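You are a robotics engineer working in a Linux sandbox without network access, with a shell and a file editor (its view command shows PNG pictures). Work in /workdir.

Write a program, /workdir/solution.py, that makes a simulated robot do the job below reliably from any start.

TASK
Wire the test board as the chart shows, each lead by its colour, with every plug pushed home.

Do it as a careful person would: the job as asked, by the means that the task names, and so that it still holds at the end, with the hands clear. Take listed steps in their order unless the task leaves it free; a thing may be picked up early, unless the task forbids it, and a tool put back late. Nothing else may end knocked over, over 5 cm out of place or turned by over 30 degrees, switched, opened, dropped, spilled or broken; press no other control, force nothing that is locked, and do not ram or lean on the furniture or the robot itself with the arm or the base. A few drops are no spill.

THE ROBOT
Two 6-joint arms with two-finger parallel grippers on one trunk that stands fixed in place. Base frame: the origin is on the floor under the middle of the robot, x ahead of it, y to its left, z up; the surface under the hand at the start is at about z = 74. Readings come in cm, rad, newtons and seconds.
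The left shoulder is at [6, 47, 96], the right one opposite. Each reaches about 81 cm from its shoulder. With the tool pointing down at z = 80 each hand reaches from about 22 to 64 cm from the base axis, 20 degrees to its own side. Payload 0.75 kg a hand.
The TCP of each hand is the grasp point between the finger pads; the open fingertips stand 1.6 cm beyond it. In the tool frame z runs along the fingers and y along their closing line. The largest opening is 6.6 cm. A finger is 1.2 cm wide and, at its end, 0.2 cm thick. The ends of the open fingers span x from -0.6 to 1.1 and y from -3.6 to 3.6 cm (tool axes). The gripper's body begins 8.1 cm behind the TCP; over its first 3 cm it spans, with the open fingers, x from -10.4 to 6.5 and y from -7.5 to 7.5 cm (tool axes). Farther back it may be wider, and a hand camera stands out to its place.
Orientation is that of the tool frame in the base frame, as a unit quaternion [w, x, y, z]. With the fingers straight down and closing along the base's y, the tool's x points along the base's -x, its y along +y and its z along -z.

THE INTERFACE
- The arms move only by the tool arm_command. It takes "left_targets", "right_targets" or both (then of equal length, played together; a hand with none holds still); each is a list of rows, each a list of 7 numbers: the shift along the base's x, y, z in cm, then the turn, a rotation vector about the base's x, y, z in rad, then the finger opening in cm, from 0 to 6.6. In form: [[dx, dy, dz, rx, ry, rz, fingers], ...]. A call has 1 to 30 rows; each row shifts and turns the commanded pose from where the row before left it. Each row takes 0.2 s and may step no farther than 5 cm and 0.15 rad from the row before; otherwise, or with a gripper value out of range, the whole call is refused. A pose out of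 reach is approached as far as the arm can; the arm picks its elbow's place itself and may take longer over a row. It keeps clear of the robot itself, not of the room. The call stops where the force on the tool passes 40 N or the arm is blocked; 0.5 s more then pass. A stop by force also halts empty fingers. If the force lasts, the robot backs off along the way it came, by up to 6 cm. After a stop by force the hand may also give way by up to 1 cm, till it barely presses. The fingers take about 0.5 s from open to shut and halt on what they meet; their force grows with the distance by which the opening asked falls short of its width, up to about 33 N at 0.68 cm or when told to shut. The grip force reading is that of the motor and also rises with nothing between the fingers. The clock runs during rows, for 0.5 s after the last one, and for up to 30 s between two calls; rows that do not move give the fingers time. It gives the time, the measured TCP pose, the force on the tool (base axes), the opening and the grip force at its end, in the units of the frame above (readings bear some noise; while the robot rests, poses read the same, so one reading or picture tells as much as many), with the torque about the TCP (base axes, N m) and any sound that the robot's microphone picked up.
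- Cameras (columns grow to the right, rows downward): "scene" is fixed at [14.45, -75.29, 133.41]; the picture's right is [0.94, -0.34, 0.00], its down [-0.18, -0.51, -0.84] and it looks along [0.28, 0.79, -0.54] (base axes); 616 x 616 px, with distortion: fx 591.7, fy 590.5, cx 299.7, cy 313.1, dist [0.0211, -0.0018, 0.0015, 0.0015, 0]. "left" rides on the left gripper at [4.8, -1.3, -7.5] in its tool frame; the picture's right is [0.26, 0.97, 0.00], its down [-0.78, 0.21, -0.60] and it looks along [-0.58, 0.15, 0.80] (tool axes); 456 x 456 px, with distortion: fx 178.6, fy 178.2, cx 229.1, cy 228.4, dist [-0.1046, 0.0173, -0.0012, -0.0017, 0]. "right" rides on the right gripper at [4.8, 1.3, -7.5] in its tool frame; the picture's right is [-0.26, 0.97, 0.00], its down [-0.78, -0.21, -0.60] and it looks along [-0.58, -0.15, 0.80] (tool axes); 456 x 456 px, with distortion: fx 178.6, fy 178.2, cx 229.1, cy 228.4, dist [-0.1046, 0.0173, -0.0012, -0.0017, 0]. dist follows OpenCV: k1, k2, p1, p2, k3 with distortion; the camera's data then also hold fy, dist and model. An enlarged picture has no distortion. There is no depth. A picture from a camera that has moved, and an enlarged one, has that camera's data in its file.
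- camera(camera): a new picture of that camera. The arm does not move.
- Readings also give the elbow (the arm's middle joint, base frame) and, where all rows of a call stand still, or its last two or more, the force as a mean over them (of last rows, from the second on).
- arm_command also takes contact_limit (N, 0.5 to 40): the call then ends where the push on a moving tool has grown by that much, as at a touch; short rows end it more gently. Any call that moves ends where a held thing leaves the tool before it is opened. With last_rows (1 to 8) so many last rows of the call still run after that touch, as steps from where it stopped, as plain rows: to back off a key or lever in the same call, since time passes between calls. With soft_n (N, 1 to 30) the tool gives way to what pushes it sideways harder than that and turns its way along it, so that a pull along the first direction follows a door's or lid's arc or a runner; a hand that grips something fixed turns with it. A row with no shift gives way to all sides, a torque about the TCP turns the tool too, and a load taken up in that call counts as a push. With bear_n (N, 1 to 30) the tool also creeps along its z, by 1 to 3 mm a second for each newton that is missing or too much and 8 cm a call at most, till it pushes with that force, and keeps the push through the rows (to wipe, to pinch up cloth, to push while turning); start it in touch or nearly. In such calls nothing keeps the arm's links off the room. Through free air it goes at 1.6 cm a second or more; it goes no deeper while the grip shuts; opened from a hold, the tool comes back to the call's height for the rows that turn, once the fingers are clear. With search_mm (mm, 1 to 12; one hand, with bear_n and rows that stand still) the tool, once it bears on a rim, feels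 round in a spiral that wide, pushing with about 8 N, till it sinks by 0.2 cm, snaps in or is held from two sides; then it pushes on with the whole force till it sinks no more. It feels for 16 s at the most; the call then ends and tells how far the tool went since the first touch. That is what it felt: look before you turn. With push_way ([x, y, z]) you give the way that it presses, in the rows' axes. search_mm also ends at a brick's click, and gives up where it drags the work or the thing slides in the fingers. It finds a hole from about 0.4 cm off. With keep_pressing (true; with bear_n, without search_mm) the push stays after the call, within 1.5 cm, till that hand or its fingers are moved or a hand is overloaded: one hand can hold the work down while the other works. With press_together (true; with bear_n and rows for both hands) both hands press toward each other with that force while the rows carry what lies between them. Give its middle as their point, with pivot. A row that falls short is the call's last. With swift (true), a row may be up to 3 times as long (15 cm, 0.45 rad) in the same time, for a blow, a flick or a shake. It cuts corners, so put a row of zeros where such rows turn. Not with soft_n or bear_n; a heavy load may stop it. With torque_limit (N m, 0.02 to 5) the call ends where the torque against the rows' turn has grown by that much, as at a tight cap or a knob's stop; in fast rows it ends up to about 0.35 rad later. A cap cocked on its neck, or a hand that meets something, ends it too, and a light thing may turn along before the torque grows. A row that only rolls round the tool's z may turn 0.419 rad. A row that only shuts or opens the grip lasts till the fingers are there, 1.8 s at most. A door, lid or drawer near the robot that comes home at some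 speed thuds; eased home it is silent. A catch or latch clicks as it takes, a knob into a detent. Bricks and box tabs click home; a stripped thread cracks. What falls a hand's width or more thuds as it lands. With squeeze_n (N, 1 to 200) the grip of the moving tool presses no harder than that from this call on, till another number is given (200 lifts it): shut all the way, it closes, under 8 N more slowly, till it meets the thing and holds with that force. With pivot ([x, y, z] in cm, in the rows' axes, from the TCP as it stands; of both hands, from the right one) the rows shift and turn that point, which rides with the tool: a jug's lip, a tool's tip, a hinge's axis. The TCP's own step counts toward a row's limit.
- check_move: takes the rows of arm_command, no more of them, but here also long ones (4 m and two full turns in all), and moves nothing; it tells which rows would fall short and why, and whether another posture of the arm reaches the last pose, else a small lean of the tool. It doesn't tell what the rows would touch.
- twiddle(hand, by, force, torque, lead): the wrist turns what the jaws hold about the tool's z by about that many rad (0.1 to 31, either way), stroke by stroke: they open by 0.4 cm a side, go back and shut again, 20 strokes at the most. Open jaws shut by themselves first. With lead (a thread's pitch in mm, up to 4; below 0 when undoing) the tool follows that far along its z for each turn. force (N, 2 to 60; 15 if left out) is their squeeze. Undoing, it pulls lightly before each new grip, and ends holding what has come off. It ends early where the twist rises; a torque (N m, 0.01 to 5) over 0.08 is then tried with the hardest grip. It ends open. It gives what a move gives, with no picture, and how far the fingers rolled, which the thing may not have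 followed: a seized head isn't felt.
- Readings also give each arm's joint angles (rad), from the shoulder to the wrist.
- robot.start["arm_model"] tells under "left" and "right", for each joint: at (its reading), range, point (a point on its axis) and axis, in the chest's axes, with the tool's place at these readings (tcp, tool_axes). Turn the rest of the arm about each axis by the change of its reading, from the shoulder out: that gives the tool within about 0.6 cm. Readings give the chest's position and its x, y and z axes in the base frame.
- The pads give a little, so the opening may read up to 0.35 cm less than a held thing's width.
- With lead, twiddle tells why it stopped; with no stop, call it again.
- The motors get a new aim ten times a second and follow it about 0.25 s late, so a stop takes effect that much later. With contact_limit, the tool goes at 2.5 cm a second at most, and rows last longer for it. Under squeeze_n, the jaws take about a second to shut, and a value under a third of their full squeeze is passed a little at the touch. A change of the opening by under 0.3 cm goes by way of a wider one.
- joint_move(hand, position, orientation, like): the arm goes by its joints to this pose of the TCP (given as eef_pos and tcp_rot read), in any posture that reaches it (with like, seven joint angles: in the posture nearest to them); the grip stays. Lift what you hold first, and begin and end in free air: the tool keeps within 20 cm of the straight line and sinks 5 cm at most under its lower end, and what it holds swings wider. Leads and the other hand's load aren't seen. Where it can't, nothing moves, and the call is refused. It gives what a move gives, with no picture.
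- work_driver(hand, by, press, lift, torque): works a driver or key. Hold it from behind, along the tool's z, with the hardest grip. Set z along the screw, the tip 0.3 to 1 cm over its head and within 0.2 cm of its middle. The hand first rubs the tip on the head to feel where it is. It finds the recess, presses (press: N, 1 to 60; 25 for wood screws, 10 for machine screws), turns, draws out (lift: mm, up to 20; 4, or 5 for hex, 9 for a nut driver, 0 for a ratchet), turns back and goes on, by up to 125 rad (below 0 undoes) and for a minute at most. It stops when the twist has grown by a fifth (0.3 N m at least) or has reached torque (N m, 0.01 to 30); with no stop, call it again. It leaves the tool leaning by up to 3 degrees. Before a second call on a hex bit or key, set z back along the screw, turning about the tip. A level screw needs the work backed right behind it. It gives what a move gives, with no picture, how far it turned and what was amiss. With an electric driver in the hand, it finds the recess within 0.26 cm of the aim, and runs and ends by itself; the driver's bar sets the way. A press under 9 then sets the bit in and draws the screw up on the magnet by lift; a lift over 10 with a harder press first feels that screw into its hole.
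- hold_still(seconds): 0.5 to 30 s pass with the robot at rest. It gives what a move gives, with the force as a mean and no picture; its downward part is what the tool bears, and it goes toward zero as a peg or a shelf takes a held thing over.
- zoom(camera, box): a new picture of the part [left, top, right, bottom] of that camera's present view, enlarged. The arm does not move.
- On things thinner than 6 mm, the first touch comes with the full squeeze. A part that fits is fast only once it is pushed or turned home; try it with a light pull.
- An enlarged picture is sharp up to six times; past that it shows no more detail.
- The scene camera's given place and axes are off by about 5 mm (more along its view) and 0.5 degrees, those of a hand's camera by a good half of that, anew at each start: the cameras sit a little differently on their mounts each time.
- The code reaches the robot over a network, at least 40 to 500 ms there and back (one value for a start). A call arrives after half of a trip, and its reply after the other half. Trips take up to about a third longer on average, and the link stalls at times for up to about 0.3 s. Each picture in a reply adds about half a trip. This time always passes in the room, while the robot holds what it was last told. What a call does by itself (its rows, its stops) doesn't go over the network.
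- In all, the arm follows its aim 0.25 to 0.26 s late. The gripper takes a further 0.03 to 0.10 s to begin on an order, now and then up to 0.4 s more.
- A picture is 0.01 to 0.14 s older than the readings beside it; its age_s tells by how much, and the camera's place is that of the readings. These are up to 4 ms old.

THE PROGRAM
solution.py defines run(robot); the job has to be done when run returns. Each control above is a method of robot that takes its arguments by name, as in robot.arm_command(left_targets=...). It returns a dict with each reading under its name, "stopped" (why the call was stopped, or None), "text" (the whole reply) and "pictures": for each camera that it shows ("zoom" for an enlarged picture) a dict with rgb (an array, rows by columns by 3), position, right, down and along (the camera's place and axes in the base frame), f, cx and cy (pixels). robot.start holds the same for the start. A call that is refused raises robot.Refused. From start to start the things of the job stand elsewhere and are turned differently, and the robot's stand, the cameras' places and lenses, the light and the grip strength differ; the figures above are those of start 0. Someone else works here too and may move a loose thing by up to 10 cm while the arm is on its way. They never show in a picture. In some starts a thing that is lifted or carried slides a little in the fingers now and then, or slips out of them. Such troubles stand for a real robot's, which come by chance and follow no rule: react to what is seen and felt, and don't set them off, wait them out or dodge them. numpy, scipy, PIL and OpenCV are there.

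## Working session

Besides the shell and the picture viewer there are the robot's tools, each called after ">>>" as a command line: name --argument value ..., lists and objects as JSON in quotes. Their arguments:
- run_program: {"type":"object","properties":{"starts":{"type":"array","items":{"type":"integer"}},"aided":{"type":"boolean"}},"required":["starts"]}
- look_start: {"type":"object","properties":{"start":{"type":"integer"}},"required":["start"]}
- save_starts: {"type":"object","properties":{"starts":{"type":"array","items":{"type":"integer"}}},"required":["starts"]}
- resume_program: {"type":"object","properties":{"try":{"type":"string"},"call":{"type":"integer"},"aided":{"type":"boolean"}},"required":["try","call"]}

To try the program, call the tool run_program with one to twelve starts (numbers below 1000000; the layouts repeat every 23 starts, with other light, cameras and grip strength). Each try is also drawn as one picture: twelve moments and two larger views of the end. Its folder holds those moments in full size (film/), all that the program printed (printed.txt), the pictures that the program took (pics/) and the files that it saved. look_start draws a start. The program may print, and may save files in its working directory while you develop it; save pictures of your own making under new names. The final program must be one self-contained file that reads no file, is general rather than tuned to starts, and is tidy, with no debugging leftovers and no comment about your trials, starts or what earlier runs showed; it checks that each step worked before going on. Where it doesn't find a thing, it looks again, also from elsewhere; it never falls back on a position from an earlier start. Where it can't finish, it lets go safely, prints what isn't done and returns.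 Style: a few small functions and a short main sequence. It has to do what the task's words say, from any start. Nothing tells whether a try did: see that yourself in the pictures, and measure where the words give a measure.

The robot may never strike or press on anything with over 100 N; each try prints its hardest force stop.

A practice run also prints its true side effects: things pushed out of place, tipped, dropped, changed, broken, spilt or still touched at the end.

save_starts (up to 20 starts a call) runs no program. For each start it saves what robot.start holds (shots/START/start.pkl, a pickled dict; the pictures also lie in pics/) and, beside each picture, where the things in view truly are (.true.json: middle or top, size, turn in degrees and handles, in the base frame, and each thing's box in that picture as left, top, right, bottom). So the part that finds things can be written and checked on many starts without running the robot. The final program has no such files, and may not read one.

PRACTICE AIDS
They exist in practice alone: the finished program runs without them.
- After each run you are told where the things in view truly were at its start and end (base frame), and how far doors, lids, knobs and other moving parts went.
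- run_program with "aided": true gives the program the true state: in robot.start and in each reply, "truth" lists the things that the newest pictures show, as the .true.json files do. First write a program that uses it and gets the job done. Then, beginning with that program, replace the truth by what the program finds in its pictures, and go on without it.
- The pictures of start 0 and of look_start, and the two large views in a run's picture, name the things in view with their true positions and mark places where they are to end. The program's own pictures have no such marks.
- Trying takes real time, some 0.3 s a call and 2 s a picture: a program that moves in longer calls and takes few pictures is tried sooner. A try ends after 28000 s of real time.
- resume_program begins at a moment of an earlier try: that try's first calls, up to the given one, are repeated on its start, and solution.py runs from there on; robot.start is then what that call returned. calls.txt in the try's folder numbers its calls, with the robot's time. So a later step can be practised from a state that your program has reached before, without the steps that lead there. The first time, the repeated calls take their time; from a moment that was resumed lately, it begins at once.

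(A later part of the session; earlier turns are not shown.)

```bash
cd /workdir && sed -n 1,420p wire.py
```

```text
"""Wire the test board as its chart shows.

Each arm first learns its own errors from pictures of the board. The leads are then laid out before their sockets,
and each plug is taken by its body, lined up by sight and pushed in until it snaps. A last look checks every plug.
Lengths are in cm. The board's frame has its origin on the table under the middle of the sockets' faces.
"""
import contextlib
import copy
import itertools

import cv2
import numpy as np
from scipy.ndimage import map_coordinates
from scipy.optimize import least_squares
from scipy.spatial import cKDTree
from scipy.spatial.transform import Rotation

X, Y, Z = np.eye(3)

# The chart, with the short leads first and each lead's outer socket first; the lane where each lead is laid out.
WIRING = {'orange': ('VALVE', '4'), 'green': ('GUARD', '1'), 'purple': ('EYE', '2'), 'white': ('LAMP', '3')}
LANES = {'purple': 27, 'white': -27, 'orange': -11, 'green': 11}
TRIES = 12  # for each plug

# The board: its sockets along y, and each face's middle, half width, lower edge and how far its sides stand back.
SOCKETS = {'EYE': 30, 'GUARD': 18.5, '1': 7.5, '2': 2.5, '3': -2.5, '4': -7.5, 'VALVE': -18.5, 'LAMP': -30}
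SOCKET_Z, HOLE_R, RING_R = 4.55, 0.48, 1.04
FACES = [(y, 3.47, 0.47, 0.27) for y in (30, 18.5, -18.5, -30)] + [(0, 9.73, 0.98, 0)]

# A plug along its axis: its rims (place, radius, rounding, angles in sight) and flanks (two ends, points).
PLUG_R, TIP, TRAVEL = 0.745, 2.7, 1.1
RIMS = [(-1.17, 0.745, 0.176, np.arange(90, 140, 3.5)), (1.025, 0.741, 0, np.arange(2.5, 76, 5)),
        (1.842, 0.741, 0, np.arange(35, 81, 5)), (2.712, 0.455, 0.31, np.arange(4, 81, 8))]
FLANKS = [((-2.236, 0.324), (-1.728, 0.411), 10), ((-0.963, 0.745), (0.911, 0.745), 16)]

# The hand: its openings, and in its own frame a held plug's place, its fingertips and its body's corners.
WIDE_OPEN, OPEN, PINCH = 6.6, 2.8, 2.4
GRIP, FINGER = np.array([0.1, 0, 1.25]), 1.6
BODY = np.array([[x, side * y, -8.1] for x, y in [(-10.4, 3), (-4, 7.5), (6.5, 7.5)] for side in (-1, 1)])
TILTS, CARRY = (30, 24), 7.5  # the fingers' lean on a plug and the height at which it is carried

# Where the left hand looks at the board and at the table from (place, tilt, heading, roll); the right one mirrors that.
TOUR = [(-17, 8, 15, 35, 0, 0), (-14, 16, 17, 30, -15, 0), (-13, 6, 14, 30, 10, -15), (-12, 20, 18, 20, -10, 0),
        (-6, 28, 15, 15, 0, 0), (-6, 15, 14, 15, 15, 0), (-8, 6, 13, 18, 0, -25)]
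SURVEYS = [(-25, 19, 35, 12, 5), (-25, 15, 33, 12, 5), (-25, 23, 35, 12, 5)]
WIDE, HIGH, NEAR, CLOSE = [48, 0, 408, 360], [98, 0, 358, 260], [108, 20, 348, 260], [168, 140, 288, 260]  # zoom boxes
TINTS = {'green': (-1.0, -0.28), 'purple': (0.3, 1.0), 'orange': (0.43, -0.8), 'white': (-0.14, 0.25)}  # log R/G, B/G
CELL = 0.125  # of the map of the table
GLARE = 0.2  # pixels by which a light surface spreads over a dark one


def trace(*a):
    pass


class Trouble(Exception):
    """A step did not work."""


# ---------------------------------------------------------------- geometry

def unit(v):
    return v / (np.linalg.norm(v, axis=-1, keepdims=True) + 1e-12)


def turn(rotvec):
    return cv2.Rodrigues(np.asarray(rotvec, float))[0]


def pose(place, axes):
    T = np.eye(4)
    T[:3, :3], T[:3, 3] = axes, place
    return T


def nudged(T, step):
    """T shifted by step[:3] and turned about its own origin by step[3:]."""
    return pose(T[:3, 3] + step[:3], turn(step[3:]) @ T[:3, :3])


def step_between(A, B):
    return np.r_[B[:3, 3] - A[:3, 3], Rotation.from_matrix(B[:3, :3] @ A[:3, :3].T).as_rotvec()]


def shifted(T, shift):
    return pose(T[:3, 3] + shift, T[:3, :3])


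def stance(tilt, heading=0.0, roll=0.0):
    """Tool axes with the fingers leaning ahead by tilt, rolled about a level heading (degrees)."""
    lean = Rotation.from_euler('yxz', [-tilt, roll, heading], degrees=True).as_matrix()
    return lean @ np.diag([-1.0, 1, -1])


def lying(x, y, heading):
    """The pose of a plug on the table; its x points to the pin."""
    return pose([x, y, PLUG_R], turn(heading * Z))


def heading_of(plug):
    return np.arctan2(plug[1, 0], plug[0, 0])


def socket(name):
    return np.array([0, SOCKETS[name], SOCKET_Z])


# ---------------------------------------------------------------- pictures

class View:
    """An undistorted picture with its camera's pose."""

    def __init__(self, picture):
        axes = np.array([picture[k] for k in ('right', 'down', 'along')], float).T
        self.T = pose(picture['position'], Rotation.from_matrix(axes).as_matrix())
        self.rgb, self.f = picture['rgb'], picture['f']
        self.centre = np.array([picture['cx'], picture['cy']])

    def at(self, T):
        view = copy.copy(self)
        view.T = T
        return view

    def project(self, points):
        q = (points - self.T[:3, 3]) @ self.T[:3, :3]
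        return q[..., :2] / np.maximum(q[..., 2:], 0.5) * self.f + self.centre

    def across(self, points, along, outward):
        """Pixels of edge points and the edge's normals in the picture."""
        at = self.project(points)
        normal = unit(self.project(points + 0.01 * along) - at)[:, ::-1] * [1, -1]
        return at, normal * np.sign(np.sum((self.project(points + 0.01 * outward) - at) * normal, 1))[:, None]


def sample(image, pixels):
    return map_coordinates(image, [pixels[..., 1], pixels[..., 0]], order=1, cval=np.nan)


def snap(image, at, normal, reach):
    """The steepest rise of a grey image, or change of a coloured one, along each normal: its pixel and its size."""
    t = np.arange(-reach - 1, reach + 1.01, 0.5)
    pixels = at[:, None] + t[:, None] * normal[:, None]
    profile = np.stack([sample(layer, pixels) for layer in cv2.split(image)])
    rise = np.nan_to_num(profile[..., 2:] - profile[..., :-2])
    rise = rise[0] if image.ndim == 2 else contrast(rise)
    i, k = np.clip(rise.argmax(1), 1, len(t) - 4), np.arange(len(at))
    a, b, c = rise[k, i - 1], rise[k, i], rise[k, i + 1]
    offset = t[i + 1] + 0.25 * (a - c) / np.minimum(a - 2 * b + c, -1e-6)
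    peak = (b >= a) & (b >= c)
    return at + (offset * peak)[:, None] * normal, b * peak


def robust_fit(misfit, start, scale, prior):
    """Least squares on pixel misfits, of which those well over scale count little."""
    fit = least_squares(lambda s: np.r_[np.arcsinh(misfit(s) / scale) * scale / 0.7, prior @ s], start)
    for _ in range(3):
        weight = 1 / np.sqrt(1 + (misfit(fit.x) / scale) ** 2) / 0.7
        fit = least_squares(lambda s: np.r_[misfit(s) * weight, prior @ s], fit.x)
    return fit


def dark_discs(view):
    """Pixel centres of dark ellipses on a lighter ground."""
    value = cv2.GaussianBlur(view.rgb.max(2).astype(np.float32), (0, 0), 0.6)
    ground = cv2.morphologyEx(value, cv2.MORPH_CLOSE, np.ones((31, 31), np.uint8))
    count, labels, stats, centres = cv2.connectedComponentsWithStats((value < 0.62 * ground).astype(np.uint8))
    discs = []
    for i in range(1, count):
        if 10 <= stats[i, cv2.CC_STAT_AREA] <= 900:
            spread = np.linalg.eigvalsh(np.cov(np.nonzero(labels == i), bias=True) + np.eye(2) / 12)
            if spread[1] < 7 * spread[0] and stats[i, cv2.CC_STAT_AREA] > 0.95 * 4 * np.pi * np.sqrt(spread.prod()):
                discs.append(centres[i])
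    return np.array(discs).reshape(-1, 2)


def socket_rows(discs, expected):
    """All ways to read four or more discs as the row of sockets, running about as expected: sockets and their discs."""
    ys, rows = np.array(list(SOCKETS.values())), set()
    for a, b in itertools.permutations(discs, 2):
        way = unit(b - a)
        if way @ expected < 0.96:
            continue
        along, online = (discs - a) @ way, np.abs((discs - a) @ [way[1], -way[0]]) < 2
        length = (b - a) @ way
        between = along[online & (along > 5) & (along < length - 5)]
        for t, three in itertools.product(between, itertools.combinations(ys, 3)):
            p, q, r = np.linalg.solve([[y, 1, -y * u] for y, u in zip(three, (0, t, length))], [0, t, length])
            apart = np.where(online, np.abs(((p * ys + q) / (r * ys + 1))[:, None] - along), np.inf)
            rows.add(tuple((h, apart[h].argmin()) for h in np.nonzero(apart.min(1) < 2.5)[0]))
    return [np.array(row).T for row in rows if len(row) >= 4]


def match_sockets(view, prior):
    """Likely steps from view's pose to the camera's true one, as told by the sockets' dark holes."""
    discs, holes = dark_discs(view), np.array([socket(name) for name in SOCKETS])
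    guesses = []
    for h, d in socket_rows(discs, unit(view.project(holes[4]) - view.project(holes[3]))):
        fit = least_squares(lambda s: np.r_[(view.at(nudged(view.T, s)).project(holes[h]) - discs[d]).ravel(), prior @ s], np.zeros(6))
        guesses.append((fit.cost - 4 * len(h), fit.x))
    return [step for cost, step in sorted(guesses, key=lambda g: g[0])[:3] if cost < 0]


def board_edges(eye):
    """Points on the board's outlines as seen from eye, with the way across each toward the lighter side."""
    points, ways = [], []
    for name in SOCKETS:
        for radius, sign, count in [(HOLE_R, 1, 20), (RING_R, -1, 28)][:1 if name.isdigit() else 2]:
            angle = np.linspace(0, 2 * np.pi, count, endpoint=False)
            out = np.c_[0 * angle, np.cos(angle), np.sin(angle)]
            points += list(socket(name) + radius * out)
            ways += list(sign * out)
    for middle, half, bottom, depth in FACES:
        sign = -1 if middle == 0 else 1
        for y in np.arange(0.6 - half, half - 0.5, 0.4):
            points.append([0, middle + y, bottom])
            ways.append(-sign * Z)
        for side in (-1, 1):
            if side * (middle + side * half - eye[1]) > -1:
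                for z in np.arange(1.6, 8.2, 0.4):
                    points.append([depth, middle + side * half, z])
                    ways.append(side * sign * Y)
    return np.array(points), np.array(ways)


def fit_board(view, prior, step):
    """Refine the camera's pose on the board's outlines: the pose, the weight of the evidence, the edges met."""
    grey = cv2.GaussianBlur(view.rgb.min(2).astype(np.float32), (0, 0), 0.7)
    points, ways = board_edges(view.T[:3, 3])
    for reach in (7, 4, 2, 1.5):
        at, normal = view.at(nudged(view.T, step)).across(points, np.cross(X, ways), ways)
        found, rise = snap(grey, at, normal, reach)
        ok = rise > 3 + 0.06 * sample(grey, found)
        misfit = lambda s: np.sum((view.at(nudged(view.T, s)).project(points[ok]) - found[ok]) * normal[ok], 1) - GLARE
        fit = robust_fit(misfit, step, 0.15 * reach + 0.15, prior)
        step = fit.x
    trace('board', view.at(nudged(view.T, step)), found[ok], misfit(step))
    return nudged(view.T, step), fit.jac[:-6].T @ fit.jac[:-6], points[ok][np.abs(misfit(step)) < 0.8]


def fit_socket(view, name, guess):
    """Where a socket's middle is, by a close view, and the share of its outline that was met."""
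    grey = cv2.GaussianBlur(view.rgb.min(2).astype(np.float32), (0, 0), 1.0)
    angle = np.linspace(0, 2 * np.pi, 48, endpoint=False)
    out = np.c_[0 * angle, np.cos(angle), np.sin(angle)]
    points, ways = (HOLE_R * out, out) if name.isdigit() else (np.vstack([HOLE_R * out, RING_R * out]), np.vstack([out, -out]))
    at, normal = view.across(guess + points, np.cross(X, ways), ways)
    shifts = np.array(list(itertools.product(np.arange(-0.6, 0.61, 0.03), repeat=2))) @ view.T[:3, :2].T
    at = view.project(guess + points + shifts[:, None])
    rise = np.nan_to_num(np.log((sample(grey, at + 2 * normal) + 12) / (sample(grey, at - 2 * normal) + 12)))
    step = shifts[np.tanh(rise / 0.3).sum(1).argmax()]
    for reach in (4, 2):
        found, rise = snap(grey, view.project(guess + points + step), normal, reach)
        ok = rise > 0.05 * (sample(grey, found) + 12)
        misfit = lambda step: np.sum((view.project(guess + points[ok] + step) - found[ok]) * normal[ok], 1)
        step = robust_fit(misfit, step, 0.6, np.eye(3) / 0.15).x
    trace('board', view, guess + points + step, found[ok], misfit(step))
    return guess + step, np.sum(np.abs(misfit(step)) < 1) / len(points)


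def tint_maps(view):
    """For each lead's colour, and for grey, how much each pixel has of it, judged against the wood."""
    level = np.log(cv2.GaussianBlur(view.rgb.astype(np.float32), (0, 0), 0.6) + 8)
    chroma = level[..., [0, 2]] - level[..., [1]]
    wood = np.all(np.abs(chroma - [0.18, -0.38]) < 0.22, axis=2) & (level[..., 1] > 3.9)
    chroma -= np.median(chroma[wood], axis=0)
    light = level[..., 1] - np.median(level[..., 1][wood])
    ramp = lambda v, lo, hi: np.clip((v - lo) / (hi - lo), 0, 1).astype(np.float32)
    maps = {'wood': ramp(np.linalg.norm(chroma, axis=2), 0.26, 0.16) * ramp(light, -1.7, -1.3)}
    shade = cv2.GaussianBlur(light * maps['wood'], (0, 0), 15) / (cv2.GaussianBlur(maps['wood'], (0, 0), 15) + 0.02)
    for colour, tint in TINTS.items():
        way, size = unit(np.array(tint)), np.linalg.norm(tint)
        along, aside = chroma @ way, np.abs(chroma @ [way[1], -way[0]])
        maps[colour] = ramp(along / size, 0.3, 0.6) * ramp(0.45 * np.maximum(along, 0.45) - aside, 0, 0.08)
        if colour == 'white':
            maps['grey'] = maps[colour] * ramp(along / size, 2.1, 1.7) * ramp(light, -1.2, -0.9)
            maps[colour] = maps['grey'] * ramp(light - np.clip(shade, -1, 0), -0.25, 0.15)
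    return maps


class Table:
    """Views of the table redrawn as one from above between two corners, as it lies at some height."""

    def __init__(self, views, low, high, height):
        self.points = np.dstack(np.mgrid[low[0]:high[0]:CELL, low[1]:high[1]:CELL])
        points = np.dstack([self.points, np.full(self.points.shape[:2], height)])
        nearest = np.argmin([np.abs(points[..., 1] - view.T[1, 3]) for view in views], 0)
        seen = [(tint_maps(view), view.project(points).astype(np.float32)) for view in views]
        self.maps = {name: np.choose(nearest, [cv2.remap(maps[name], pixels, None, cv2.INTER_LINEAR) for maps, pixels in seen])
                     for name in seen[0][0]}

    def match(self, parts, degrees):
        """The best score and heading at each point of a pattern of strips: (map, weight, back, front, inner, outer)."""
        u, v = np.mgrid[-28:29, -28:29] * CELL
        best, headings = np.full(self.points.shape[:2], -9.0), np.zeros(self.points.shape[:2])
        for heading in np.radians(degrees):
            along, aside = u * np.cos(heading) + v * np.sin(heading), np.abs(v * np.cos(heading) - u * np.sin(heading))
            kernels = {}
            for name, weight, back, front, inner, outer in parts:
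                mask = np.prod([np.clip(d / CELL + 0.5, 0, 1) for d in (along - back, front - along, aside - inner, outer - aside)], 0)
                kernels[name] = kernels.get(name, 0) + weight * mask / mask.sum()
            score = sum(cv2.filter2D(self.maps[name], -1, kernel, borderType=cv2.BORDER_CONSTANT) for name, kernel in kernels.items())
            headings[score > best] = heading
            best = np.maximum(best, score)
        return best, headings

    def plugs(self, colour):
        """The lying plugs of that colour: each one's pose and score, best first."""
        score, headings = self.match([(colour, 1, -1.15, 1.15, -1, 0.65), (colour, 0.4, -3.2, -1.4, -1, 0.2), (colour, -0.5, -2.6, 2, 0.95, 1.4),
                                      (colour, -0.25, 1.4, 2.6, -1, 0.35), ('grey', 0.4, 1.4, 2.6, -1, 0.35)], np.arange(-180, 180, 5))
        plugs = []
        while score.max() > 1.28:
            i = np.unravel_index(score.argmax(), score.shape)
            trace('found', colour, *self.points[i], round(np.degrees(headings[i])), round(float(score[i]), 2))
            plug = lying(*self.points[i], headings[i]) @ pose(-0.6 * X, np.eye(3))
            plugs.append((plug, score[i]))
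            for along in (0.6, -0.6):
                score[np.linalg.norm(self.points - plug[:2] @ [along, 0, 0, 1], axis=2) < 1.3] = 0
        return plugs

    def stretches(self, colour):
        """Places on that lead's cable with bare wood on both sides: rows of x, y and heading."""
        score, headings = self.match([(colour, 1, -0.9, 0.9, -1, 0.15), ('wood', 1.5, -1, 1, 0.75, 1.5)], np.arange(-90, 90, 7.5))
        ridge = self.mask(colour) & (score > 2.0) & (score > cv2.dilate(score, np.ones((5, 5))) - 0.05)
        return np.c_[self.points[ridge], headings[ridge]]

    def follow(self, colour, plug):
        """The course of the cable behind a lying plug: rows of x, y, heading and the length from the plug's middle."""
        tint, turns = cv2.GaussianBlur(self.maps[colour], (0, 0), 1.5), np.radians(np.arange(-40, 41, 4))
        place, heading, course = plug[:2] @ [-2, 0, 0, 1], heading_of(plug) + np.pi, []
        for length in np.arange(2.5, 17, 0.5):
            ways = np.c_[np.cos(heading + turns), np.sin(heading + turns)]
            rays = place + np.arange(0.3, 1.6, 0.2)[:, None, None] * ways
            score = np.nan_to_num(sample(tint, (rays - self.points[0, 0])[..., ::-1] / CELL)).mean(0)
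            best = np.argmax(score - 0.25 * np.abs(turns))
            place, heading = place + 0.5 * ways[best], heading + turns[best]
            course.append([*place, heading, length])
        return np.array(course)

    def passes(self, upper, lower):
        """Points where one lead passes over another, so that the lower one's colour has a gap."""
        score, _ = self.match([(lower, 1, 0.6, 1.4, -1, 0.15), (lower, 1, -1.4, -0.6, -1, 0.15),
                               (lower, -1, -0.15, 0.15, -1, 0.15), (upper, 1, -0.15, 0.15, -1, 0.15)], np.arange(-90, 90, 10))
        return self.points[score > 2.0]

    def mask(self, colour):
        """Where that lead lies; short pieces such as glints are left out."""
        mask = self.maps[colour] > 0.4
        _, labels, stats, _ = cv2.connectedComponentsWithStats(cv2.dilate(mask.astype(np.uint8), np.ones((7, 7))))
        return mask & (stats[labels, 2:4].max(2) > 6.5 / CELL)


def plug_edges(eye):
    """A plug's outlines as seen from eye, behind it, in its own frame: points, tangents and outward ways."""
    up, parts = unit(eye * [0, 1, 1]), []
    around = lambda angles: np.outer(np.cos(angles), up) + np.outer(np.sin(angles), np.cross(X, up))
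    for s, radius, rounding, degrees in RIMS:
        out = around(np.radians(np.r_[degrees, -degrees]))
        middle, tangent = s * X + (radius - rounding) * out, np.cross(X, out)
        way = unit(np.cross(tangent, middle - eye))
        way *= np.sign(np.sum(way * out, 1))[:, None]
        parts.append((middle + rounding * way, tangent, way))
    for back, front, count in FLANKS:
        slope = (front[1] - back[1]) / (front[0] - back[0])
        s, radius = np.tile(np.linspace(back, front, count).T, 2)
        out = around(np.repeat([-1, 1], count) * np.arccos(np.clip((radius - slope * (s - eye[0])) / (eye @ up), -1, 1)))
        parts.append((np.outer(s, X) + radius[:, None] * out, X + slope * out, out))
    return [np.vstack(column) for column in zip(*parts)]


def contrast(change):
    """The size of a change of log colours (first axis); a change of light alone counts less."""
    return np.linalg.norm(change - 0.6 * change.mean(0), axis=0)


def outline(view, T):
    """The pixels and normals of the outline of a plug with the pose T, and its points."""
    view = view.at(np.linalg.inv(T) @ view.T)
    points, tangents, ways = plug_edges(view.T[:3, 3])
    return (*view.across(points, tangents, ways), points)


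def search_plug(view, level, guesses, reach):
    """The guessed poses, each shifted across the view by up to reach to where its outline meets most edges; best first."""
    half = cv2.GaussianBlur(cv2.pyrDown(level), (0, 0), 0.6)
    gx, gy = (np.moveaxis(cv2.Sobel(half, cv2.CV_32F, *d) / 8, 2, 0) for d in ((1, 0), (0, 1)))
    sizes = np.array([contrast(gx * np.cos(a) + gy * np.sin(a)) for a in np.arange(16) * np.pi / 16])
    sizes = np.maximum(sizes - 2 * np.roll(sizes, 8, 0), 0)
    depth = lambda T: (T[:3, 3] - view.T[:3, 3]) @ view.T[:3, 2]
    span = int(reach * view.f / depth(guesses[0]) / 2) + 1
    maps = np.pad(sizes / (sizes + 0.02), [(0, 0), (span, span), (span, span)])
    found = []
    for T in guesses:
        at, normal, _ = outline(view, T)
        bins = np.rint(np.arctan2(normal[:, 1], normal[:, 0]) * 16 / np.pi).astype(int) % 16
        votes = np.zeros((2 * span + 1,) * 2)
        for b, (u, v) in zip(bins, np.rint(at / 2).astype(int)):
            if 0 <= u < half.shape[1] and 0 <= v < half.shape[0]:
                votes += maps[b, v:v + 2 * span + 1, u:u + 2 * span + 1]
        shift = 2 * (np.array(np.unravel_index(votes.argmax(), votes.shape))[::-1] - span)
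        found.append((votes.max(), shifted(T, view.T[:3, :2] @ shift * depth(T) / view.f)))
    return [T for _, T in sorted(found, key=lambda f: -f[0])]


def fit_plug(view, guess, doubt):
    """A plug's pose by its outline, and the share of that which was met. doubt: of the guess's place, pitch and heading."""
    level = np.log(cv2.GaussianBlur(view.rgb.astype(np.float32), (0, 0), 1.0) + 12)
    placed = lambda step: guess @ pose(step[:3], turn(np.r_[0, step[3:]]))
    sight = unit(guess[:3, 3] - view.T[:3, 3]) @ guess[:3, :3]
    grid = lambda width, pace: pace * np.arange(-(2.5 * width // pace), 2.5 * width // pace + 1)
    guesses = [placed(np.r_[far * sight, pitch, heading]) for far in grid(1 / np.linalg.norm(sight / doubt[:3]), 0.3)
               for pitch in grid(doubt[3], 0.035) for heading in grid(doubt[4], 0.035)]
    starts, fits = [], []
    for T in search_plug(view, level, guesses, 2.5 * max(doubt[:3])):
        off = np.linalg.inv(guess) @ T
        step = np.r_[off[:3, 3], -off[2, 0], off[1, 0]]
        if len(starts) < 5 and all(np.linalg.norm((step - start) / [0.4, 0.4, 0.4, 0.06, 0.06]) > 1 for start in starts):
            starts.append(step)
    for step in starts:
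        for reach in (5, 3, 2):
            at, normal, points = outline(view, placed(step))
```

```bash
cd /workdir && sed -n 420,800p wire.py
```

```text
            at, normal, points = outline(view, placed(step))
            found, rise = snap(level, at, normal, reach)
            ok = rise > 0.035
            seen = lambda step: view.at(np.linalg.inv(placed(step)) @ view.T)
            misfit = lambda step: np.sum((seen(step).project(points[ok]) - found[ok]) * normal[ok], 1)
            step = robust_fit(misfit, step, 0.15 * reach + 0.3, np.diag(2 / np.array(doubt))).x
        fits.append((placed(step), np.sum(np.abs(misfit(step)) < 1.2) / len(points)))
    return max(fits, key=lambda fit: fit[1])


def track_plug(view, guess, doubt):
    """Fit a plug near its guessed pose; a pose far from that is taken only if it fits clearly better."""
    near = fit_plug(view, guess, doubt)
    far = fit_plug(view, guess, np.maximum(doubt, [0.45, 0.3, 0.3, 0.1, 0.02])) if near[1] < 0.65 else near
    trace('keep', view, guess, doubt, (far if far[1] > near[1] + 0.08 else near)[0], near[1], far[1])
    return far if far[1] > near[1] + 0.08 else near


# ---------------------------------------------------------------- arms

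class Arm:
    """One arm. Its poses are true ones in the board's frame; its errors are learnt from pictures of the board."""

    JOINTS = [0, 1, 3, 4, 5, 6]
    USUAL = np.radians([35, 35, 90, -20, 45, 50])
    STIFFNESS = 100 * np.array([145, 195, 500, 77, 115, 30])
    GUESS = np.r_[np.zeros(6), 55, 0, 74, np.zeros(6)]
    DOUBT = np.r_[[0.06] * 6, 10, 10, 0.5, [0.25] * 3, [0.005] * 3]
    SCATTER = np.diag(np.r_[[0.15] * 3, [0.006] * 3]) ** 2

    def __init__(self, robot, name):
        self.robot, self.name, self.side = robot, name, 1 if name == 'left' else -1
        self.model, self.chest = robot.start['arm_model'][name], np.array(robot.start['chest position'])
        self.shoulder = self.chest + self.model['point'][0]
        self.heard, self.held, self.roll, self.parked = '', None, 0, False
        self.forget()
        self.take(robot.start)
        self.aim, self.opening = self.read, WIDE_OPEN

    def forget(self):
        self.errors, self.spread, self.sightings = self.GUESS, np.diag(self.DOUBT ** 2), []

    def take(self, reply):
        self.read = pose(reply[self.name + '_eef_pos'], Rotation.from_quat(np.roll(reply[self.name + '_tcp_rot'], -1)).as_matrix())
        self.angles = np.array(reply[self.name + '_joint angles'])[self.JOINTS]
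        self.gap, self.force = reply[self.name + '_finger_gap'], np.array(reply[self.name + '_wrist_force'])
        self.heard += str(reply.get('heard') or '')

    def chain(self, angles):
        """The hand's displacement from the model's posture, and each joint's point and axis."""
        T, points, axes = np.eye(4), [], []
        for j, angle in zip(self.JOINTS, angles):
            points.append(T[:3, :3] @ (self.chest + self.model['point'][j]) + T[:3, 3])
            axes.append(unit(T[:3, :3] @ self.model['axis'][j]))
            R = turn(axes[-1] * (angle - self.model['at'][j]))
            T = pose(points[-1] - R @ points[-1], R) @ T
        return T, np.array(points), np.array(axes)

    def jacobian(self, angles, place):
        _, points, axes = self.chain(angles)
        return np.vstack([np.cross(axes, place - points).T, axes.T])

    def to_board(self, angles):
        """The transform from what the motors read at these angles to the truth in the board's frame."""
        return shifted(self.chain(angles + self.errors[:6])[0] @ np.linalg.inv(self.chain(angles)[0]), -self.errors[6:9])

    @property
    def here(self):
        return self.to_board(self.angles) @ self.read

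    def camera(self, angles, read):
        """The camera's pose by the error model, and how it changes with the errors."""
        T = self.to_board(angles) @ read @ pose(self.errors[9:12], turn(self.errors[12:]))
        joints = self.jacobian(angles + self.errors[:6], T[:3, 3] + self.errors[6:9])
        return T, np.hstack([joints, -np.eye(6, 3), np.kron(np.eye(2), T[:3, :3])])

    def learn(self, read, seen, evidence):
        """Add a sighting of the board and fit the errors to all of them."""
        self.sightings.append((self.angles, read, seen, np.linalg.solve(np.eye(6) + evidence @ self.SCATTER, evidence)))
        for _ in range(2):
            H, g = np.diag(self.DOUBT ** -2), (self.GUESS - self.errors) * self.DOUBT ** -2
            for angles, read, seen, weight in self.sightings:
                T, A = self.camera(angles, read)
                miss = step_between(T, seen)
                weight = weight / (1 + miss @ weight @ miss / 30) if len(self.sightings) > 4 else weight
                H, g = H + A.T @ weight @ A, g + A.T @ weight @ miss
            self.spread = np.linalg.inv(H)
            self.errors = self.errors + self.spread @ g

    def look(self, box):
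        """A picture, placed by the error model, and the inverse root of that place's spread."""
        view = View(self.robot.zoom(camera=self.name, box=box)['pictures']['zoom'])
        view.read = view.T
        view.T, A = self.camera(self.angles, view.read)
        return view, np.linalg.inv(np.linalg.cholesky(A @ self.spread @ A.T + self.SCATTER))

    def send(self, rows):
        try:
            reply = self.robot.arm_command(**{self.name + '_targets': [[float(v) for v in row] for row in rows]})
        except self.robot.Refused as refusal:
            raise Trouble(f'the {self.name} arm refused a move: {refusal}')
        self.take(reply)
        self.parked = False
        if reply['stopped'] or 'out of reach' in reply['text']:
            self.aim = self.read
            raise Trouble(f'the {self.name} arm stopped: {reply["stopped"] or "out of reach"}')

    def play(self, aims, opening=None):
        """Send the commanded pose through these poses, a row each."""
        self.opening = self.opening if opening is None else opening
        for first in range(0, len(aims), 30):
            part = aims[first:first + 30]
            self.send([[*step_between(a, b), self.opening] for a, b in zip([self.aim] + part, part)])
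            self.aim = part[-1]
        if self.held is not None and self.gap < 1:
            raise Trouble('the plug slipped out of the fingers')

    def line(self, start, goal, pace):
        step = step_between(start, goal)
        count = int(np.ceil(max(np.linalg.norm(step[:3]) / pace, np.linalg.norm(step[3:]) / 0.1, 1)))
        return [nudged(start, step * (i + 1) / count) for i in range(count)]

    def solve(self, goal):
        """The joint readings at which the hand truly has the pose goal, and the pose that is read there."""
        angles, tool = self.USUAL, np.linalg.inv(self.chain(self.angles)[0]) @ self.read
        scale = np.r_[1, 1, 1, 30, 30, 30] ** 2
        for _ in range(20):
            T = self.chain(angles)[0] @ tool
            J = self.jacobian(angles, T[:3, 3])
            step = np.linalg.solve((J.T * scale) @ J + np.eye(6), (J.T * scale) @ step_between(T, shifted(goal, self.errors[6:9])))
            angles = angles + step * min(1, 0.3 / np.abs(step).max())
            angles[2] = max(angles[2], 0.3)
            if np.abs(step).max() < 1e-3:
                break
        angles = angles - self.errors[:6]
        return angles, np.linalg.inv(self.to_board(angles)) @ goal

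    def ease(self, goal):
        """By how many degrees the elbow stays off full stretch and the wrist off its dead point at this pose."""
        _, _, elbow, twist, bend, roll = self.solve(goal)[0]
        return np.degrees(min(elbow - 0.7, bend * np.cos(twist + 0.65) - 0.2, 2.7 - abs(roll)))

    def reaches(self, *goals):
        """Whether the robot expects to get through these poses."""
        aims = [self.aim] + [self.solve(goal)[1] for goal in goals]
        rows = [[*step_between(a, b).tolist(), self.opening] for a, b in zip(aims, aims[1:])]
        return 'every row is in reach' in self.robot.check_move(**{self.name + '_targets': rows})['text']

    def move(self, *goals, opening=None):
        """Go through these poses in straight lines."""
        aims = [self.aim]
        for goal in goals:
            aims += self.line(aims[-1], self.solve(goal)[1], 2.5)
        self.play(aims[1:], opening)

    def creep(self, goal, pace=0.4):
        """Shift the command by what is missing to goal. That is exact while the joints keep their way, despite friction."""
        self.play(self.line(self.aim, nudged(self.aim, step_between(self.read, self.solve(goal)[1])), pace))
        trace('creep', self.name, step_between(goal, self.here), np.round(np.degrees(self.angles)).astype(int).tolist())

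    def grip(self, opening):
        """Bring the fingers gently to this opening."""
        self.opening = opening
        self.send([[0] * 6 + [min(gap, WIDE_OPEN)] for gap in [*np.linspace(self.gap, max(opening, 0.7), 7)[1:], opening, opening]])


# ---------------------------------------------------------------- finding things

def sight_board(arm):
    """Take a picture, find the board in it and learn from that. Tells how many edge points were met."""
    view, prior = arm.look(WIDE)
    steps = [np.zeros(6)] if arm.sightings else match_sockets(view, prior)
    if not steps:
        return 0
    seen, evidence, met = max((fit_board(view, prior, step) for step in steps), key=lambda fit: len(fit[2]))
    trace('sight', arm.name, len(met), step_between(view.T, seen))
    if len(met) >= (60 if arm.sightings else 170):
        arm.learn(view.read, seen, evidence)
    return len(met)


def calibrate(arm):
    """Find the board, then learn the arm's errors from views all over its working space."""
    s = arm.side
    park(arm.other)
    for x, y, z, tilt in [(37, 11, 96, 37), (34, 6, 95, 42), (38, 14, 93, 33), (32, 10, 99, 40)]:
        arm.forget()
        arm.play(arm.line(arm.aim, pose([x, y * s, z], stance(tilt)), 3), WIDE_OPEN)
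        sight_board(arm)
        for x, y, z, tilt, heading, roll in TOUR:
            if not arm.sightings:
                break
            arm.move(pose([x, y * s, z], stance(tilt, heading * s, roll * s)))
            if sight_board(arm) < 170 and len(arm.sightings) <= 2:
                break
        if len(arm.sightings) >= len(TOUR) - 1:
            return
    raise Trouble(f'the {arm.name} hand does not find the board')


def survey(arms, viewpoint):
    """The whole table, each half as its arm sees it from above."""
    x, y, z, tilt, heading = SURVEYS[viewpoint % len(SURVEYS)]
    views = []
    for arm in sorted(arms, key=lambda arm: arm.parked):
        park(arm.other)
        arm.move(pose([x, y * arm.side, z], stance(tilt, heading * arm.side)), opening=WIDE_OPEN)
        views.append(arm.look(HIGH)[0])
    return Table(views, (-33, -48), (-1, 48), 0.6)


def clutter(cables, plug, length, inner, outer):
    """The area of leads in two strips beside a lying plug."""
    along, aside = np.abs((cables - plug[:2, 3]) @ plug[:2, :2]).T
    return np.sum((along < length) & (aside >= inner) & (aside < outer)) * (2 * CELL) ** 2


def crossed(cables, plug):
    """Whether a cable runs across a lying plug, on which it would ride along."""
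    along, aside = ((cables - plug[:2, 3]) @ plug[:2, :2]).T
    return np.mean([along.min(where=(along > -1.8) & (np.abs(aside - side) < 0.2), initial=20) for side in (-1.2, 1.2)]) < 3.7


def see_held(arm, view, doubt):
    """Find the plug between the fingers."""
    plug, share = track_plug(view, arm.here @ arm.held, doubt)
    held = np.linalg.inv(arm.here) @ plug
    trace('held', round(share, 2), held[:3, 3], round(np.degrees(np.arcsin(held[2, 0])), 1), 'pitch', round(-np.degrees(np.arcsin(plug[2, 0])), 1))
    if share < 0.35:
        raise Trouble('the plug is not seen between the fingers')
    arm.held = held


# ---------------------------------------------------------------- handling plugs

def hand_for(plug, held, roll, back=0.0):
    """The hand's pose for a plug's pose, rolled about the plug (degrees) and drawn back along the fingers."""
    return plug @ pose(np.zeros(3), turn(np.radians(roll) * X)) @ np.linalg.inv(held) @ pose(-back * Z, np.eye(3))


def comfort(arm, hand, enough=8):
    """Below zero where the arm cannot take this pose near the table or the gripper would touch the board or the stand."""
    corners = BODY @ hand[:3, :3].T + hand[:3, 3]
    off_board = np.all((corners[:, 0] < -1) | (corners[:, 2] > 13.3))
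    off_stand = hand[0] @ [0, 0, -8, 1] + arm.errors[6] > 24.2 - 0.2 * hand[2, 3]
    return min(arm.ease(hand), enough) if off_board and off_stand else -99


def choose_grasp(arm, plug):
    """The best way to take a lying plug: its pose in the hand and the roll, or None."""
    grasps = [(pose(GRIP, stance(tilt).T), roll) for tilt in TILTS for roll in (0, 10, -10)]
    best = max(grasps, key=lambda grasp: comfort(arm, hand_for(plug, *grasp)))
    return best if comfort(arm, hand_for(plug, *best)) >= 0 else None


def park(arm):
    if not arm.parked:
        arm.play(arm.line(arm.aim, pose([28, 30 * arm.side, 100], stance(0)), 3))
        arm.parked = True


def pick(arm, colour, plug, held, roll):
    """Take a lying plug by its body and lift it."""
    park(arm.other)
    hover = hand_for(plug, held, roll, 5)
    arm.move(shifted(hover, 7 * Z), hover, opening=OPEN)
    near = Table([arm.look(NEAR)[0]], plug[:2, 3] - 6, plug[:2, 3] + 6, PLUG_R).plugs(colour)
    near = [p for p, _ in near if np.linalg.norm(p[:3, 3] - plug[:3, 3]) < 2.5 and p[:3, 0] @ plug[:3, 0] > 0.9]
    if not near:
        raise Trouble(f'the {colour} plug is not seen where it lay')
    plug = near[0]
    for back in (3.4, 2.1):
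        arm.creep(hand_for(plug, held, roll, back))
        seen, share = track_plug(arm.look(CLOSE)[0], plug, [0.4, 0.3, 0.2, 0.012, 0.05])
        trace('lying', round(share, 2), step_between(plug, seen), seen[:3, 3])
        if share > 0.4:
            plug = pose(seen[:3, 3], turn(heading_of(seen) * Z) @ turn(-np.arcsin(seen[2, 0]) * Y))
    for back in (0.9, 0):
        arm.creep(hand_for(plug, held, roll, back))
    arm.grip(0)
    trace('gripped', arm.gap, step_between(hand_for(plug, held, roll), arm.here))
    if not 1.15 < arm.gap < 1.6:
        raise Trouble(f'the fingers did not close on the {colour} plug alone')
    arm.held, arm.roll = held, roll
    plug = shifted(plug, 3 * Z - 3.5 * plug[:3, 0])
    arm.creep(hand_for(plug, held, roll), pace=1)
    see_held(arm, arm.look(CLOSE)[0], [0.3, 0.15, 0.2, 0.02, 0.015])
    arm.move(hand_for(pose([min(plug[0, 3], -9), plug[1, 3], CARRY], plug[:3, :3]), held, roll))


def lay_down(arm, plug, roll):
    """Put the held plug on the table, let go and rise."""
    at = lambda height: hand_for(shifted(plug, height * Z), arm.held, roll)
    arm.move(at(CARRY - PLUG_R), at(3.5))
    for height in (2, 1, 0.35):
        arm.creep(at(height))
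    let_go(arm)


def let_go(arm):
    """Open the fingers and draw them back and up."""
    arm.held = None
    arm.grip(OPEN)
    arm.creep(arm.here @ pose(-3.5 * Z, np.eye(3)), pace=1)
    rise(arm)


def rise(arm):
    x, y, z = arm.here[:3, 3]
    arm.move(pose([min(x, -9), y, max(z, 15)], arm.here[:3, :3]))


def push(arm, least):
    """Press the held plug ahead, harder step by step: least steps, then while it yields. Tells how far it went."""
    way = arm.to_board(arm.angles)[:3, :3].T @ X
    depths, strain, went = [arm.read[:3, 3] @ way], np.zeros(6), 0
    idle = arm.force @ way
    while len(depths) <= 9 and 'snap' not in arm.heard and np.linalg.norm(arm.force) < 30:
        J = arm.jacobian(arm.angles, arm.read[:3, 3])
        step = J @ (J.T @ np.r_[2.8 * way, 0, 0, 0] / arm.STIFFNESS)
        arm.play(arm.line(arm.aim, nudged(arm.aim, step + np.r_[went * way, 0, 0, 0]), 0.2))
        strain += step
        depths.append(arm.read[:3, 3] @ way)
        went = min(depths[-1] - depths[-2], 0.25)
        trace('push', round(depths[-1] - depths[0], 2), round(idle - arm.force @ way, 1), arm.heard)
        if len(depths) > least and depths[-1] - depths[-4] < 0.19:
            break
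    arm.play(arm.line(arm.aim, nudged(arm.aim, -0.85 * strain), 0.4))
    return depths[-1] - depths[0]


def insert(arm, name):
    """Bring the held plug before a socket, line it up by sight and push it home. Tells the hole's place and the hand's pose."""
    hole = socket(name)
    at = lambda back, up, roll: hand_for(pose(hole + [-TIP - back, 0, up], np.eye(3)), arm.held, roll)
    arm.roll = roll = max([0, -10, 10, -17, 17, -24, 24, -31, 31], key=lambda roll: comfort(arm, at(-TRAVEL, 0, roll), 10))
    if comfort(arm, at(-TRAVEL, 0, roll)) < 0:
        raise Trouble('the plug has turned in the fingers')
    trace('insert', name, roll, arm.ease(at(-1, 0, roll)))
    for lift in (0, 0, 0.12, -0.12):
        arm.move(at(6, CARRY - SOCKET_Z, roll), at(4.6, 1, roll))
        for back in (3.4, 2.5, 1.7):
            arm.creep(at(back, lift, roll))
            view = arm.look(CLOSE)[0]
            see_held(arm, view, [0.1, 0.1, 0.1, 0.02, 0.01])
            seen, share = fit_socket(view, name, hole)
            trace('hole', round(share, 2), seen - socket(name))
            if share > 0.5:
                hole = seen
        arm.heard = ''
        for back in (0.9, 0.35, -0.15):
            arm.creep(at(back, lift, roll), pace=0.15)
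        trace('tip', (arm.here @ arm.held)[:3] @ [TIP, 0, 0, 1] - hole)
        went = push(arm, 4)
        trace('pushed', arm.heard, (arm.here @ arm.held)[:3] @ [TIP, 0, 0, 1] - hole)
        if 'snap' in arm.heard:
            return hole, at(-TRAVEL, 0, roll)
        arm.creep(at(2, lift, roll))
        if went > 0.6 and lift:
            break
    raise Trouble(f'the plug does not go into {name}')


def stands_out(arm, hole, hand):
    """How far a plug is seen to stand out of its hole, on a first or a second look; hand is the pose that held it there."""
    park(arm.other)
    above, out = hand @ pose(-3.5 * Z, np.eye(3)), np.inf
    for path in ([[-4, 0, 6], [0, 0, 1]], [[-1.5, 0, 0.5]]):
        arm.move(*(shifted(above, shift) for shift in path), opening=OPEN)
        view = arm.look(CLOSE)[0]
        plug, share = track_plug(view, pose(hole + (TRAVEL - TIP) * X, np.eye(3)), [0.2, 0.2, 0.2, 0.03, 0.04])
        neck = plug[:3] @ [TIP - TRAVEL, 0, 0, 1]
        sight, off = neck - view.T[:3, 3], hole - neck
        trace('seated', 'x', round(share, 2), np.r_[off[0] - off[2] * sight[0] / sight[2], off])
        if share > 0.35:
            out = min(out, off[0] - off[2] * sight[0] / sight[2])
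        if out < 0.4:
            break
    return out
```

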